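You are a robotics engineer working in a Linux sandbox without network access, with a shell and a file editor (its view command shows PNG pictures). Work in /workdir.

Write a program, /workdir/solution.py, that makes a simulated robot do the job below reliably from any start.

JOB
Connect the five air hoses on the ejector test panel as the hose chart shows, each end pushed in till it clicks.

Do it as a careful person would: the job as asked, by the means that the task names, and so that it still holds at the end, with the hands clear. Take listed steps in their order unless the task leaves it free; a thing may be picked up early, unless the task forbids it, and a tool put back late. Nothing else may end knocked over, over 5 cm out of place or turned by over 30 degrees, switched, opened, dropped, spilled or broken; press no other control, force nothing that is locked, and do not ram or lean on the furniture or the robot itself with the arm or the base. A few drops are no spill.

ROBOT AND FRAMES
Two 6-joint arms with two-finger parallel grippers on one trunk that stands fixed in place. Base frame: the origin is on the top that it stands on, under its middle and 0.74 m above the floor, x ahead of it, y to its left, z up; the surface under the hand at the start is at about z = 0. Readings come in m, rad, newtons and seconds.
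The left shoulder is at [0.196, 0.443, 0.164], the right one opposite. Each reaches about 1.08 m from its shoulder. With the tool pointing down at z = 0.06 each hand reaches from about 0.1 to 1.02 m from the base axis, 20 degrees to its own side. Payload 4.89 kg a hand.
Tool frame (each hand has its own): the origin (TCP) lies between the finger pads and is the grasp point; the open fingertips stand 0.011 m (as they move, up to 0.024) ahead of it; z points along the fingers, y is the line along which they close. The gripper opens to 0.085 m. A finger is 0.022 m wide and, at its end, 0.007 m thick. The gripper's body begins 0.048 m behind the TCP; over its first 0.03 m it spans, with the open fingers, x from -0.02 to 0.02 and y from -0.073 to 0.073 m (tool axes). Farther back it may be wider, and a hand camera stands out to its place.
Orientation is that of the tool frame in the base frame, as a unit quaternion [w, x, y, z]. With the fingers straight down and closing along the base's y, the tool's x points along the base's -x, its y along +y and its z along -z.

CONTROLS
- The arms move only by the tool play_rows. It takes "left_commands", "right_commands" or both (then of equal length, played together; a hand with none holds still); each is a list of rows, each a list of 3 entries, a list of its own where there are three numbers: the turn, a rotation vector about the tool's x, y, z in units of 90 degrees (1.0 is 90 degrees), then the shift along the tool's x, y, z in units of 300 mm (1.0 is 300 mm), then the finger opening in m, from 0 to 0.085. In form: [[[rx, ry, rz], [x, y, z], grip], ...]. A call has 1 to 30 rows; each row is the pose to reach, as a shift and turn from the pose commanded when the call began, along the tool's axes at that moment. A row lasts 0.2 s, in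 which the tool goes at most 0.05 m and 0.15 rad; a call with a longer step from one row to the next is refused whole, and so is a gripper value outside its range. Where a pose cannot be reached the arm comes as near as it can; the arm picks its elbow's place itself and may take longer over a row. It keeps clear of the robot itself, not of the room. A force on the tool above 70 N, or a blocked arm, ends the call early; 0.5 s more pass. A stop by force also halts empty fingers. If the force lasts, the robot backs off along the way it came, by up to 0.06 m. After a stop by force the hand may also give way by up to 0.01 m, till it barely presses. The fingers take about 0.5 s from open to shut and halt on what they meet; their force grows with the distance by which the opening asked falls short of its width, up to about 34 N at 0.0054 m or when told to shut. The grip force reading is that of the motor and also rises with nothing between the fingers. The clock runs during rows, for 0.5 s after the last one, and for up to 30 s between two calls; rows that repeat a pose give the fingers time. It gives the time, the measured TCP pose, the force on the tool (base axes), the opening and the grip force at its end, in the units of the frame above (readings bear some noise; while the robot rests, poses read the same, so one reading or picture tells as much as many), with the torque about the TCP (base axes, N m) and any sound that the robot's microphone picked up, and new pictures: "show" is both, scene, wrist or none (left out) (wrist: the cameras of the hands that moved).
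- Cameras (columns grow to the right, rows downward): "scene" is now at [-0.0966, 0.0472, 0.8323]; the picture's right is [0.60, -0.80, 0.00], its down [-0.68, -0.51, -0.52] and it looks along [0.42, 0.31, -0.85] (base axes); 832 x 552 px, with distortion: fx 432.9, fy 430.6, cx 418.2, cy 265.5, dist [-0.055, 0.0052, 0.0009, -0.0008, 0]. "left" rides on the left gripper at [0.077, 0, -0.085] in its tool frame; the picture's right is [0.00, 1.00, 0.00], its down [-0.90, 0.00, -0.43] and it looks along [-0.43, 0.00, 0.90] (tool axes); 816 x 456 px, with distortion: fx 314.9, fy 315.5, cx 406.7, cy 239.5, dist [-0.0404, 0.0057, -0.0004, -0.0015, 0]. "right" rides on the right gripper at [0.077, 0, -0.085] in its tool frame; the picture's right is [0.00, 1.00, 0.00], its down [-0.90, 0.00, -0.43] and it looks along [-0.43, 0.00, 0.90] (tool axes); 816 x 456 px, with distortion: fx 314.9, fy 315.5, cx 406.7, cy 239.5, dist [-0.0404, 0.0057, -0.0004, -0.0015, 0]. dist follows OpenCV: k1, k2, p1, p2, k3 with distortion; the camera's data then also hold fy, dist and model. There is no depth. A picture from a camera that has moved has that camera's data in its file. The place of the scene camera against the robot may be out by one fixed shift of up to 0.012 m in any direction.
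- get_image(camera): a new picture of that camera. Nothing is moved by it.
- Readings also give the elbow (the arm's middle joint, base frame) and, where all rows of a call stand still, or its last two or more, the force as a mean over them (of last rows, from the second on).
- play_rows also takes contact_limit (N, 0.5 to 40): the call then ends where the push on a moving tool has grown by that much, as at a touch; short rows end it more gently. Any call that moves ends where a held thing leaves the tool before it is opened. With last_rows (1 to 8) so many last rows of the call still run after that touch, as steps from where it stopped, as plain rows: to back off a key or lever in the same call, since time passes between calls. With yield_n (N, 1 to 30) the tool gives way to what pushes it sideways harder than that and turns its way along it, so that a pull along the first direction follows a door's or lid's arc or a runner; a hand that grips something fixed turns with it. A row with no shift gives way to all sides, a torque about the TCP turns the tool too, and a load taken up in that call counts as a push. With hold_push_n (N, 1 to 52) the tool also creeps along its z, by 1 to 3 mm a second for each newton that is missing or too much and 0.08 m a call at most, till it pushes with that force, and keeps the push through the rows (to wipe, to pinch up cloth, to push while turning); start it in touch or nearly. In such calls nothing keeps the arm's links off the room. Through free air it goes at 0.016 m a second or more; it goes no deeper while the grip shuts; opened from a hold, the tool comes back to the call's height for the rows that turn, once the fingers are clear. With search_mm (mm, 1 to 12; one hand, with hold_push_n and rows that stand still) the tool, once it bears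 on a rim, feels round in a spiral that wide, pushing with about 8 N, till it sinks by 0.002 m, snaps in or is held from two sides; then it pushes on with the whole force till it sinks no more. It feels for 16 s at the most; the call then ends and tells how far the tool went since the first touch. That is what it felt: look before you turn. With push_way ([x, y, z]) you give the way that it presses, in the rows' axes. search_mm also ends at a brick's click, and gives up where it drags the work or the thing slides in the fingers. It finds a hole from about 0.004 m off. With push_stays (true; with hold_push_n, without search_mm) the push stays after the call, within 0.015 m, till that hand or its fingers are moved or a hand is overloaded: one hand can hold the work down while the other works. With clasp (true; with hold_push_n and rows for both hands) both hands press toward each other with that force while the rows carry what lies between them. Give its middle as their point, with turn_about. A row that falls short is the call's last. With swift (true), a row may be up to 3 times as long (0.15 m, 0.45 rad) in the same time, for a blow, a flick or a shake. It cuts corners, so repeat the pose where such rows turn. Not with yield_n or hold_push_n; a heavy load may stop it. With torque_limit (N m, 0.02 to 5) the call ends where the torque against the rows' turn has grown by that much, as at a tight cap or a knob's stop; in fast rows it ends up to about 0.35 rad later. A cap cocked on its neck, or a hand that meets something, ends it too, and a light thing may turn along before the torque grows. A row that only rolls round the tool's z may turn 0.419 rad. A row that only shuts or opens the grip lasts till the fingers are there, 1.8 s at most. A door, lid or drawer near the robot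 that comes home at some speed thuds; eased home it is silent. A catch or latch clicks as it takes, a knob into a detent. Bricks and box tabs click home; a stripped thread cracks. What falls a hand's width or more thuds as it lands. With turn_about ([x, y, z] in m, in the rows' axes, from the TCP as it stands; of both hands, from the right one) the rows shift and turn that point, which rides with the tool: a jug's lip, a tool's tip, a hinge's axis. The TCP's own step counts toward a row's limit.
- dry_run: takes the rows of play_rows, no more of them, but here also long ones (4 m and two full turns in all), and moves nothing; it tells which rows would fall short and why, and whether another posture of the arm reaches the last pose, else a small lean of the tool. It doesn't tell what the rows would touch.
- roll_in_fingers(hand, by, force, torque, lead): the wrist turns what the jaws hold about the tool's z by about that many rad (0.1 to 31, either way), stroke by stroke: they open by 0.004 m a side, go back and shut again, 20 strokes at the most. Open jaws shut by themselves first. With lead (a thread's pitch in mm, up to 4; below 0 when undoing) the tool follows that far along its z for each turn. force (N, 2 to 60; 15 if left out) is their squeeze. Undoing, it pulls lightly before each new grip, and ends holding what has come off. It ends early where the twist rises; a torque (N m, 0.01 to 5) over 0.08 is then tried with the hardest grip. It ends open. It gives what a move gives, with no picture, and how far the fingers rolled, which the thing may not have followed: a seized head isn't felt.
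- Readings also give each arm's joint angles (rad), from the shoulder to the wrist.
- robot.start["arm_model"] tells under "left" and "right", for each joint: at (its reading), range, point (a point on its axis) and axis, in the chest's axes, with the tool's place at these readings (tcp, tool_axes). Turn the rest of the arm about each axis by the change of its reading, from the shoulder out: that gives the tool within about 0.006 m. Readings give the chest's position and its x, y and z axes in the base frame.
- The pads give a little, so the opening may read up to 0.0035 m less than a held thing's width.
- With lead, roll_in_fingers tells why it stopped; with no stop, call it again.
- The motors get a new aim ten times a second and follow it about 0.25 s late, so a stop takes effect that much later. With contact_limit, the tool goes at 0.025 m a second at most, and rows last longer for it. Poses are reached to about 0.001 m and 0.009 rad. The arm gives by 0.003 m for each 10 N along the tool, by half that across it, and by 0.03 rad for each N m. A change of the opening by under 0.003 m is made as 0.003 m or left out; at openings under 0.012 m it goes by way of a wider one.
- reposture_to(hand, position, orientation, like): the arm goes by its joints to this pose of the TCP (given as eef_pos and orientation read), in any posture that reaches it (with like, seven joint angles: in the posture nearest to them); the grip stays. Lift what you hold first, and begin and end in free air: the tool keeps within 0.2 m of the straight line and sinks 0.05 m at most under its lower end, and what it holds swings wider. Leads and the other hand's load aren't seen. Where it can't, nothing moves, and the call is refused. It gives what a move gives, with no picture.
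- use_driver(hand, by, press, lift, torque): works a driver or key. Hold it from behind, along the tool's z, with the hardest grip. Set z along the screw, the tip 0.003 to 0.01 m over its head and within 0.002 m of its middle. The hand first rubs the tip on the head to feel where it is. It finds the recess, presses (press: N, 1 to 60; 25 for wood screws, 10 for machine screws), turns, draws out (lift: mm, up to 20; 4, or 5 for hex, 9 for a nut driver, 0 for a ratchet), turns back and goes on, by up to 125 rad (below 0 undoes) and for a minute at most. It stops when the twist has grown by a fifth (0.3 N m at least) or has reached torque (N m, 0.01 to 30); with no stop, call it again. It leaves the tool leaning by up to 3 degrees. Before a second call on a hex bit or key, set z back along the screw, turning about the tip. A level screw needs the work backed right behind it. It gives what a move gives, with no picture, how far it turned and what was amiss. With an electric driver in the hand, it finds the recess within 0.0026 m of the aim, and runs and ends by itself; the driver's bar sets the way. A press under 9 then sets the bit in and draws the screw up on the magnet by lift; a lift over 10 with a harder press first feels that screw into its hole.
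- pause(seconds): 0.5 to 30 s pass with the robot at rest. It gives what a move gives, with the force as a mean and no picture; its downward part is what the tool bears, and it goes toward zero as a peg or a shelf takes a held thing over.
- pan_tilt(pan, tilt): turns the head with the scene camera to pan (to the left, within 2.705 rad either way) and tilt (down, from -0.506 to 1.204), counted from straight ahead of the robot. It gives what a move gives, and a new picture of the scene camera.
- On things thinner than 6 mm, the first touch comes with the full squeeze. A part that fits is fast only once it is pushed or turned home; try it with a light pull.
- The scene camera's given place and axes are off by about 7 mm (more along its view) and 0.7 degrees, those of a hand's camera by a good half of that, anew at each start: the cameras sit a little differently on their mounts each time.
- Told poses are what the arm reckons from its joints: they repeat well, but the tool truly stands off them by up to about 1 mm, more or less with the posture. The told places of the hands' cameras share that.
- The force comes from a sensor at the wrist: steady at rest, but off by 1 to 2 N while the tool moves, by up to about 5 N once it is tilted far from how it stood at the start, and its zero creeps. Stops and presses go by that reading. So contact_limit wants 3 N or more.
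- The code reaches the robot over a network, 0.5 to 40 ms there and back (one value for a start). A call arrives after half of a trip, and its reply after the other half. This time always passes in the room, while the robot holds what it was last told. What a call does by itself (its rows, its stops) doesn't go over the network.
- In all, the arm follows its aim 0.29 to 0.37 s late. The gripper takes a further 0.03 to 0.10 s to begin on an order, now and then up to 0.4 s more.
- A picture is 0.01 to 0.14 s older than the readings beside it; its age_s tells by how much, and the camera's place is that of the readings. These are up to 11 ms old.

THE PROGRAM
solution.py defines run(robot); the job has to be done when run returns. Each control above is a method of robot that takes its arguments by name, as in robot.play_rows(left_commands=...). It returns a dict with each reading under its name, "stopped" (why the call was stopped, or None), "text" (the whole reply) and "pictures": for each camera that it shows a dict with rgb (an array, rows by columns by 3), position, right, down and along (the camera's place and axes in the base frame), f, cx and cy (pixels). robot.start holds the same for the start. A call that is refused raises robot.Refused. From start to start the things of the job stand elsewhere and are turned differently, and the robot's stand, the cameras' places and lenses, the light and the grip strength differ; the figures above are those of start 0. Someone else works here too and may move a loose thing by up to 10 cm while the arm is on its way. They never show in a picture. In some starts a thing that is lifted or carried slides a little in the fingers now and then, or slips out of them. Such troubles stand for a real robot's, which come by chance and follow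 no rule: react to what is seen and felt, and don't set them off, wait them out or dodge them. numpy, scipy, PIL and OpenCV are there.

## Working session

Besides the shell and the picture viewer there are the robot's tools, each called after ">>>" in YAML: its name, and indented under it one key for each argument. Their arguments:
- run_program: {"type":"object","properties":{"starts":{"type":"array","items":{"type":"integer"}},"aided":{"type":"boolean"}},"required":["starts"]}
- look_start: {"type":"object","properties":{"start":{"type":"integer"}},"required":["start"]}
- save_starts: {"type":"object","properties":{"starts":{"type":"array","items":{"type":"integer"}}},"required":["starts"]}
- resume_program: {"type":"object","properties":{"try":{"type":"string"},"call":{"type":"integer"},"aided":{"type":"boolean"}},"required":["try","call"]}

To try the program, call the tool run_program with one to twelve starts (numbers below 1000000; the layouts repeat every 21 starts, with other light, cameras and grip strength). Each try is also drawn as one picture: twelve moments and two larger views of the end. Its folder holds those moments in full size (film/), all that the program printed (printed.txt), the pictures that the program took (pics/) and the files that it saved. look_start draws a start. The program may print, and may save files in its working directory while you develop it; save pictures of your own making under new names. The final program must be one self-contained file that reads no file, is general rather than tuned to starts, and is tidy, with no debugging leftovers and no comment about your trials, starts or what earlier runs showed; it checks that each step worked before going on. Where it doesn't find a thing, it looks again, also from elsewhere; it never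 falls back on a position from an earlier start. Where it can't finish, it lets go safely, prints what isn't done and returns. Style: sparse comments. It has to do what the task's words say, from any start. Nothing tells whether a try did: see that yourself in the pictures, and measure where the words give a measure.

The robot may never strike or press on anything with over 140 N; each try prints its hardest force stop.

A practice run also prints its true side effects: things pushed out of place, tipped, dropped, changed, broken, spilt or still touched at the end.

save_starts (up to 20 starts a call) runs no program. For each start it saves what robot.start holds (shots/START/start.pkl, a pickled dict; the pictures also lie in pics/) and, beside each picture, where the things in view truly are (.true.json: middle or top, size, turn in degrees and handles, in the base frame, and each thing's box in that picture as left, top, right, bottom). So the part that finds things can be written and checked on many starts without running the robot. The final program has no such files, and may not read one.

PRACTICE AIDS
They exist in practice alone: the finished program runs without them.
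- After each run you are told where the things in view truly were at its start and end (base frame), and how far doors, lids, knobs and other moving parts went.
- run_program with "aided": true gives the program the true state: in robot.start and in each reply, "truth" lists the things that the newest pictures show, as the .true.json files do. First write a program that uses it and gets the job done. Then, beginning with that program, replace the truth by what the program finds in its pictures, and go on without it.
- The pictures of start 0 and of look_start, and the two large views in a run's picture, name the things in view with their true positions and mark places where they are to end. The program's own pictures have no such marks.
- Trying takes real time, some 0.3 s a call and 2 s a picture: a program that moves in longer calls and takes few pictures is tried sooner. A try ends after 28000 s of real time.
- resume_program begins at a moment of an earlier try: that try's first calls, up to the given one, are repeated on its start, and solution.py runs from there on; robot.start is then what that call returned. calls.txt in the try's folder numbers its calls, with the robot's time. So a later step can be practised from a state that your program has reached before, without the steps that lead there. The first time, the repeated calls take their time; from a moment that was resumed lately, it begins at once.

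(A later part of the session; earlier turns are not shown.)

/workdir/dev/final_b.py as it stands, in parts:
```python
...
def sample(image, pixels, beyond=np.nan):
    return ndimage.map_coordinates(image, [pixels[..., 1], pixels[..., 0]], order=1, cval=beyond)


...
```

```bash
cd /workdir && cat src/e_plan.py
```

```text
# ---------------------------------------------------------------- planning

# How an end lies in the hand: its centre in the tool's frame, and its lean from the tool's z.
Hold = collections.namedtuple("Hold", "centre lean")
Grip = collections.namedtuple("Grip", "cost p R back opening hold roll depth skew")
LEANS, CROSS_LEANS, DEPTHS = (0.61, 0.785, 0.96), (1.27, 1.57, 1.85), (0.0095, 0.0076, 0.0057)
LOOSE, STANDOFF = 0.026, 0.035
AZIMUTHS = np.arange(36) * np.pi / 18 - np.pi
JOINT_WEIGHTS = np.array([1.5, 1.5, 1.0, 1.0, 1.0, 0.6])


def tool_axes(axis, side, lean):
    """The hand leans from a sleeve's axis toward side."""
    c, s = np.cos(lean)[..., None], np.sin(lean)[..., None]
    return axes(axis * s + side * c, axis * c - side * s)


def held_axis(hold):
    return np.array([np.sin(hold.lean), 0, np.cos(hold.lean)])


def upright(hold, tip, way):
    """The tool pose that stands a held end on tip, with the hand leaning toward azimuth way."""
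    side = heading(np.asarray(way, float))
    R = tool_axes(np.broadcast_to(-UP, side.shape), side, np.float64(hold.lean))
    return tip + TIP * UP - R @ hold.centre, R


def plugged_end(room, port, colour):
    return End(colour, room.port(port) + (TIP - HOME_DEPTH) * UP, -UP)


def seated_arch(room, hose):
    return arch(*(plugged_end(room, port, hose.colour) for port in hose.ports), 60)


def fellow(hose, port):
    return hose.ports[hose.ports[0] == port]


def next_hoses(room, hoses):
    """The like hoses nearest the robot; but those on the right go last if one of them would pen the shoulder in."""
    middles = {hose: np.mean([PORTS[port] for port in hose.ports], 0) for hose in hoses}
    penned = any(room.with_hose(seated_arch(room, hose)).swing_limit > -1.5 for hose in hoses)
    ranks = {hose: (penned and y < 0, round(x, 2), hose.colour) for hose, (x, y, _) in middles.items()}
    return [hose for hose in hoses if ranks[hose] == min(ranks.values())]


def grip_pose(end, side, lean, depth, skew):
    """The tool pose whose lower pad corners reach depth past the sleeve's axis."""
    lean, skew = np.asarray(lean), np.asarray(skew)
    depth = depth + 2 * FINGER_HALF * np.minimum(np.cos(lean), 0)
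    side = across(side, end.axis)
    axis = end.axis * np.cos(skew)[..., None] + np.cross(side, end.axis) * np.sin(skew)[..., None]
    R = tool_axes(axis, side, lean)
    corner = FRONT - 0.0005 - 2 * FINGER_HALF * np.sin(lean) - MIDDLE
    p = end.centre + MIDDLE * end.axis + axis * corner[..., None] - side * depth[..., None]
    p = p - R @ [-FINGER_HALF, 0, FINGERTIP]
    return p, R, ((end.centre + MIDDLE * (end.axis - axis) - p)[..., None, :] @ R)[..., 0, :]


def full_hold(lean):
    return Hold(grip_pose(End("", 0 * UP, -UP), [1.0, 0, 0], lean, DEPTHS[0], 0.0)[2], lean)


def tightness(spare):
    return np.where(spare < 0, np.inf, np.maximum(1 - spare / 0.012, 0) ** 2)


def grips(room, end, hoses, leans=LEANS):
    """The ways to take an end, cheapest first. Those with CROSS_LEANS can carry it but not plug it in."""
    top = across(UP + [1e-3, 0, 0], end.axis)
    flat = abs(end.axis[2]) < 0.3
    found = []
    for skew in (0.0, 0.2, -0.2, 0.4, -0.4, 0.6, -0.6) if flat else (0.0,):
        roll, lean, depth, steep = (v.ravel() for v in np.meshgrid(
            [0.0] if skew else np.arange(24) * np.pi / 12, leans, DEPTHS, [0.0, 0.7]))
        side = top * np.cos(roll)[:, None] + np.cross(end.axis, top) * np.sin(roll)[:, None]
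        p, R, centre = grip_pose(end, side, lean, depth, np.full(len(roll), skew))
        back = side * np.cos(steep)[:, None] - end.axis * np.sin(steep)[:, None]
        opening = LOOSE + 0.028 * abs(np.tan(skew))
        pads = p[:, 2] + (R[:, 2] @ hand_balls(opening)[:12, :3].T).min(1) - room.origin[2]
        cost = (4 * abs(skew) + 150 * (DEPTHS[0] - depth) + 0.3 * steep
                + np.where(lean > LEANS[-1], 2.8 + np.abs(np.cos(lean)), 0.8 * (lean - LEANS[0]))
                + 900 * (1 - back[:, 2]) * np.maximum(0.009 - pads, 0))
        for away in (0, 0.45 * STANDOFF, STANDOFF):
            ok = np.isfinite(cost)
            q = inverse(p[ok] + away * back[ok], R[ok])
            cost[ok] += 0.5 * tightness(room.clearance(q, opening)) + 120 * room.brushing(q, opening, hoses)
        found += [Grip(cost[k], p[k], R[k], back[k], opening, Hold(centre[k], lean[k]), side[k], depth[k], skew)
                  for k in np.flatnonzero(np.isfinite(cost))]
    return sorted(found, key=lambda grip: grip.cost)


def posture_cost(room, q, opening, hoses):
    return 0.5 * tightness(room.clearance(q, opening)) + 2500 * room.brushing(q, opening, hoses) ** 2


def retreat(way, toward):
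    """Two shifts that take the hand off a plugged end, and out from under a hose that runs toward that azimuth."""
    beside = wrap(way - toward)
    swerve = np.sign(beside) * np.maximum(1.65 - np.abs(beside), 0)
    first = 0.014 * heading(way + np.clip(swerve, -0.25, 0.25))
    return first, first + 0.018 * heading(way + swerve) + 0.012 * np.maximum(1 - 3 * np.abs(swerve), 0)[..., None] * UP


def exits(room, p, R, opening, height):
    """Yields ways up to height, best first: a step aside, out from under any hose, and a straight rise."""
    least = np.clip(room.clearance(inverse(p, R), opening), -0.02, 0) - 0.001
    slants = np.vstack([0 * UP, circle(0.25, 8), circle(0.6, 8)])

    def lines(start, shifts, n):
        points = start + shifts[:, None] * np.linspace(0, 1, n)[:, None]
        q = inverse(points, np.broadcast_to(R, points.shape[:2] + (3, 3)))
        free = np.logical_and.accumulate(room.clearance(q, opening) >= least, 1).sum(1)
        return points, free, room.brushing(q, opening)

    def rated(step, pressed):
        points, free, brush = lines(p + step, (UP + slants) * (height - p[2]), 20)
        costs = 1 - free / 20 + 120 * brush.mean(1) + 0.15 * norm(slants)
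        k = costs.argmin()
        return costs[k] + 4 * norm(step) + 30 * pressed, step, points[k, free[k] - 1] if free[k] else points[0, 5]

    ways = [rated(0 * UP, 0)]
    if ways[0][0] < 0.1:
        yield [(ways.pop()[2], R)]
    steps = np.vstack([circle(0.02, 12), circle(0.04, 12)])
    ways += [rated(step, brush.max() - brush[0])
             for step, _, free, brush in zip(steps, *lines(p, steps, 7)) if free == 7]
    while ways:
        _, step, top = min(ways, key=lambda way: way[0])
        log('   exit', _, step, top - p - step)  #dev
        yield [(p + step, R), (top, R)]
        ways = [way for way in ways if norm(way[1] - step) > 0.015]


def seat_costs(room, port, hold, hoses, toward):
    """The cost of pushing a held end into a port, for each of AZIMUTHS."""
    p, R = upright(hold, room.port(port) - HOME_DEPTH * UP, AZIMUTHS)
    return sum(weight * posture_cost(room, inverse(p + shift, R), LOOSE - 0.002, hoses) for shift, weight in (
        (0 * UP, 1.0), (0.03 * UP, 0.3), (0.06 * UP, 0.2), (retreat(AZIMUTHS, toward)[1], 0.5)))


def fence(room, root, tips, hoses):
    """How nearly a hose that arches from root to each of tips meets other hoses."""
    spokes = root + (tips - root)[..., None, :] * np.linspace(0.15, 1, 12)[:, None]
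    flat = [points[points[:, 2] > 0.05] * [1, 1, 0] for points in hoses]
    return np.maximum(1 - room.to_hoses(spokes * [1, 1, 0], flat).min(-1) / 0.025, 0)


def strain(p, R, hold, pivot):
    """How tightly the hand draws a hose that sits in the port at pivot, and winds it round a finger."""
    axis = held_axis(hold)
    run = ((pivot + 0.059 * UP - p)[..., None, :] @ R)[..., 0, :] - hold.centre - (FERRULE - 0.03) * axis
    wound = np.arctan2(np.abs(run[..., 1]), run @ np.cross(axis, [0, 1, 0])) - np.pi / 2
    wound = np.maximum(wound, 0) * np.where(run @ axis < 0, norm(np.cross(unit(run), axis)), 1)
    return 3 * wound ** 2 + 20 * (wound > 1.15) + 200 * np.maximum(norm(run) + 0.012 * wound - 0.16, 0)


class Carry:
    """A map of the ways in which the free end of a hose that sits in first can be brought over its port."""

    def __init__(self, room, hose, first, lean):
        self.room, self.pivot = room, room.port(first)
        self.hoses = [points for other, points in room.hoses.items() if other != hose]
        port, penned = fellow(hose, first), room.with_hose(seated_arch(room, hose))
        hold, offset = full_hold(lean), (room.port(port) - self.pivot)[:2]
        out, radius, way = np.meshgrid(azimuth(offset) + AZIMUTHS, norm(offset) + [-0.03, 0, 0.025, 0.05], AZIMUTHS,
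                                       indexing="ij")
        tips = self.pivot * [1, 1, 0] + radius[..., None] * heading(out) + 0.085 * UP
        poses = upright(hold, tips, way)
        q, cost = inverse(*poses), strain(*poses, hold, self.pivot)
        ok = np.isfinite(q[..., 0]) & (cost < 20)
        cost += 8 * fence(room, self.pivot, tips[:, :, :1], self.hoses)
        cost += 800 * np.maximum(0.012 - room.to_panel(tips), 0)
        cost[ok] += posture_cost(penned, q[ok], 0.014, self.hoses)
        cost[~ok] = np.inf
        # The swing round the pivot is unrolled to three quarters of a turn each way.
        steps = np.arange(-27, 28)
        nodes = np.arange(len(steps) * cost[0].size).reshape(len(steps), *cost[0].shape)
        cost, self.q = cost[(steps + 18) % 36].ravel(), q[(steps + 18) % 36].reshape(-1, 6)
        self.out = np.repeat(azimuth(offset) + steps * np.pi / 18, nodes[0].size)
        edges = []
        for step in list(itertools.product((1, 0, -1), repeat=3))[:13]:
            a, b = (v[max(step[0], 0):, max(step[1], 0):4 + min(step[1], 0)].ravel()
                    for v in (nodes, np.roll(nodes, step, (0, 1, 2))))
            weight = norm(np.array(step)) * (0.03 + 0.08 * (cost[a] + cost[b]))
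            edges.append(np.c_[a, b, weight][(weight < np.inf) & (np.abs(self.q[a] - self.q[b]).max(1) < 0.6)])
        a, b, weight = np.vstack(edges).T
        graph = coo_matrix((weight, (a.astype(int), b.astype(int))), (len(cost), len(cost)))
        seat = seat_costs(penned, port, hold, self.hoses, azimuth(-offset)) + cost[nodes[27, 1]] * 0.5
        self.goals = nodes[27, 1][seat < np.inf]
        self.costs, self.toward = dijkstra(graph, False, self.goals, True)
        self.costs += seat[seat < np.inf, None]

    def entries(self, end, grip):
        """A few good (cost, joint angles after the lift, goal, node) for a grip."""
        q, out = inverse(grip.p + 0.02 * UP, grip.R), azimuth(end.centre - self.pivot)
        nodes = np.flatnonzero((np.abs(wrap(self.out - out)) < 0.4) & np.isfinite(self.costs).any(0))
        if np.isnan(q).any() or not len(nodes):
            return []
        # A hose stays free of twist if its end turns twice as far as it swings.
        turn = (self.q[self.goals] - q) @ [-1, 0, 0, 0, 0, 1]
        swing = self.out[self.goals, None] - self.out[nodes] + wrap(self.out[nodes] - out)
        strains = strain(*forward(np.linspace(q, self.q[nodes], 8)), grip.hold, self.pivot)
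        costs = (self.costs[:, nodes] + 0.12 * (turn[:, None] - 2 * swing) ** 2
                 + 0.25 * (np.abs(self.q[nodes] - q) ** 1.5) @ JOINT_WEIGHTS
                 + strains.max(0) - np.minimum(strains[0], 2))
        return [(costs[:, k].min(), q, costs[:, k].argmin(), nodes[k]) for k in np.argsort(costs.min(0))[:18:6]]

    def lift_cost(self, q, node, hold):
        path = np.linspace(q, self.q[node], 12)
        p, R = forward(path)
        tips = p + R @ (hold.centre + TIP * held_axis(hold))
        return (posture_cost(self.room, path[1:], 0.014, self.hoses).max()
                + 300 * np.maximum(0.003 - np.minimum(self.room.to_panel(tips), tips[:, 2]), 0).max())

    def path(self, q, goal, node):
        nodes = [node]
        while nodes[-1] != self.goals[goal]:
            nodes.append(self.toward[goal, nodes[-1]])
        return list(zip(*forward(np.vstack([np.linspace(q, self.q[node], 12)[:-1], self.q[nodes]]))))


def plan_second(room, end, carries, hoses, shunned=(), tries=40):
    """The cheapest (cost, grip, path) that brings a free end over its port, or None."""
    options, seen = [], set()
    for grip in grips(room, end, hoses):
        kind = (*np.round(grip.roll, 2), grip.hold.lean, grip.skew)
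        if grip.hold.lean in carries and kind not in seen and len(seen) < tries:
            seen.add(kind)
            extra = grip.cost + 1.5 * sum(grip.roll @ roll > 0.85 for roll in shunned)
            options += [(cost + extra, grip, *rest) for cost, *rest in carries[grip.hold.lean].entries(end, grip)]
    best = (np.inf,)
    for cost, grip, q, goal, node in sorted(options, key=lambda option: option[0])[:tries]:
        if cost < best[0]:
            cost += carries[grip.hold.lean].lift_cost(q, node, grip.hold)
        if cost < best[0]:
            best = (cost, grip, carries[grip.hold.lean].path(q, goal, node))
    return best if best[0] < np.inf else None


def hanging_end(root, out):
    """Where the free end comes to rest when the other one stands upright as root."""
    way = heading(np.float64(out))
    return End(root.colour, root.centre * [1, 1, 0] + 0.174 * way + 0.018 * UP, 0.5 * way - 0.866 * UP)


def hanging_hose(root, out):
    free = hanging_end(root, out)
    return np.vstack([arch(root, free, 60), free.centre + np.outer([REAR, MIDDLE, FRONT], free.axis)])


def landing_costs(room, hose, first):
    """For each of AZIMUTHS, the cost of going on from a hose that hangs that way out of first."""
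    root, carries = plugged_end(room, first, hose.colour), {LEANS[0]: Carry(room, hose, first, LEANS[0])}
    others, costs = carries[LEANS[0]].hoses, []
    sweep = links(np.linspace([-1.7, 0, 2, 2, 1.6, 0], [0.4, 0, 2, 2, 1.6, 0], 8))
    for out in AZIMUTHS:
        free, points = hanging_end(root, out), hanging_hose(root, out)
        cost = (2 * np.clip(1 - room.to_panel(points[-12:] + 0.01 * UP).min() / 0.02, 0, 1.5)
                + 2 * np.clip(1 - room.to_walls(points).min() / 0.04, 0, 2)
                + 2 * np.clip(0.3 - to_upper_arm(points[20:], sweep).min() / 0.04, 0, 2)
                + 6 * fence(room, root.centre, free.centre, others))
        plan = plan_second(room, free, carries, others + [points[:45]], tries=5) if cost < 7 else None
        costs.append(cost + 0.7 * min(plan[0] if plan else 10, 10))
    return ndimage.gaussian_filter1d(np.array(costs), 1.2, mode="wrap")


def first_costs(room, colour, landings, hold, flop):
    """The cost of each (port, index in AZIMUTHS) for a first end whose hose flops by flop from straight ahead."""
    costs, outs, hoses = {}, AZIMUTHS + np.pi + flop, list(room.hoses.values())
    for port, landing in landings.items():
        root = plugged_end(room, port, colour)
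        cost = seat_costs(room, port, hold, hoses, outs) + np.interp(outs, AZIMUTHS, landing, period=2 * np.pi)
        hose = root.centre + turned_about(hanging_hose(root, 0)[20::6] - root.centre, outs)
        for height in (0, 0.1, 0.2):
            q = inverse(*upright(hold, room.port(port) + height * UP, AZIMUTHS))
            cost += posture_cost(room, q, 0.014, hoses) + 1.5 * np.clip(
                1 - to_upper_arm(hose + height * UP, links(np.nan_to_num(q))).min(1) / 0.04, 0, 2)
        costs.update({(port, k): cost[k] for k in np.flatnonzero(np.isfinite(cost))})
    return costs


def viewpoints(room, points, distance, count, near, floor, steepness=0.6, axis=None):
    """Tool poses near the joint angles given that see points from different sides."""
    target, outward = points.mean(0), directions(260)
    outward = outward[outward[:, 2] > steepness]
    eyes = target + distance * outward
    lines = points[:, None] + unit(eyes[:, None] - points)[:, :, None] * np.linspace(0.008, 0.16, 16)[:, None]
    open_ = (np.minimum(room.to_panel(lines, plugs=False), room.to_walls(lines) + 0.025) > 0.002).all(-1)
    which, spin = np.divmod(np.arange(12 * len(eyes)), 12)
    p, R = camera_pose(eyes[which], target, heading(spin * np.pi / 6), above=0.22)
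    seen = (points - eyes[which, None]) @ R @ rotation([0, -CAMERA_LEAN, 0])
    column, row = np.abs(seen[..., 1]) / seen[..., 2], -seen[..., 0] / seen[..., 2]
    framed = (seen[..., 2] > 0.05) & (column < 1.1) & (np.abs(row + 0.03) < 0.62) & (row < np.maximum(
        0.02, 0.7 * (column - 0.3)))
    q = inverse(p, R)
    cost = 5 * (1 - (framed & open_[which]).mean(1)) + 0.3 * np.abs(q - near) @ JOINT_WEIGHTS
    if axis is not None:
        cost += 2 * (outward[which] @ axis) ** 4 + 20 * np.maximum(
            0.008 - room.to_hoses(lines[:, :, 3:]).min((1, 2)), 0)[which]
    ok = np.flatnonzero(np.isfinite(cost) & (p[:, 2] > floor))
    ok = ok[room.clearance(q[ok], LOOSE) > 0.005]
    for opening in (0.0, LOOSE, LOOSE + 0.025):
        ok = ok[room.brushing(q[ok], opening, shoulder=False) == 0]
    cost[ok] += 300 * room.shouldering(np.linspace(near[0], q[ok, 0], 8)).max(0)
    poses = []
    while len(ok) and len(poses) < count:
        k = ok[cost[ok].argmin()]
        poses.append((p[k], R[k]))
        apart = outward[which] @ outward[which[k]]
        cost += 0.25 * np.abs(q - q[k]) @ JOINT_WEIGHTS
        if axis is not None:
            around = across(outward[which], axis)
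            cost += 10 * np.maximum(np.abs(around @ around[k]) - 0.8, 0)
        ok = ok[apart[ok] < np.cos(0.55)]
    return poses
```

```bash
cd /workdir && cmp solution.py dev/final_b.py && cmp solution.py runs/067_start840015/solution.py && echo same; python -c "
import random
s=random.SystemRandom().sample(range(5000,1000000),12); print(s,[x%21 for x in s])"
```

```text
same
[809669, 172544, 33729, 614375, 531063, 84087, 598974, 432179, 658692, 356094, 810508, 970466] [14, 8, 3, 20, 15, 3, 12, 20, 6, 18, 13, 14]
```

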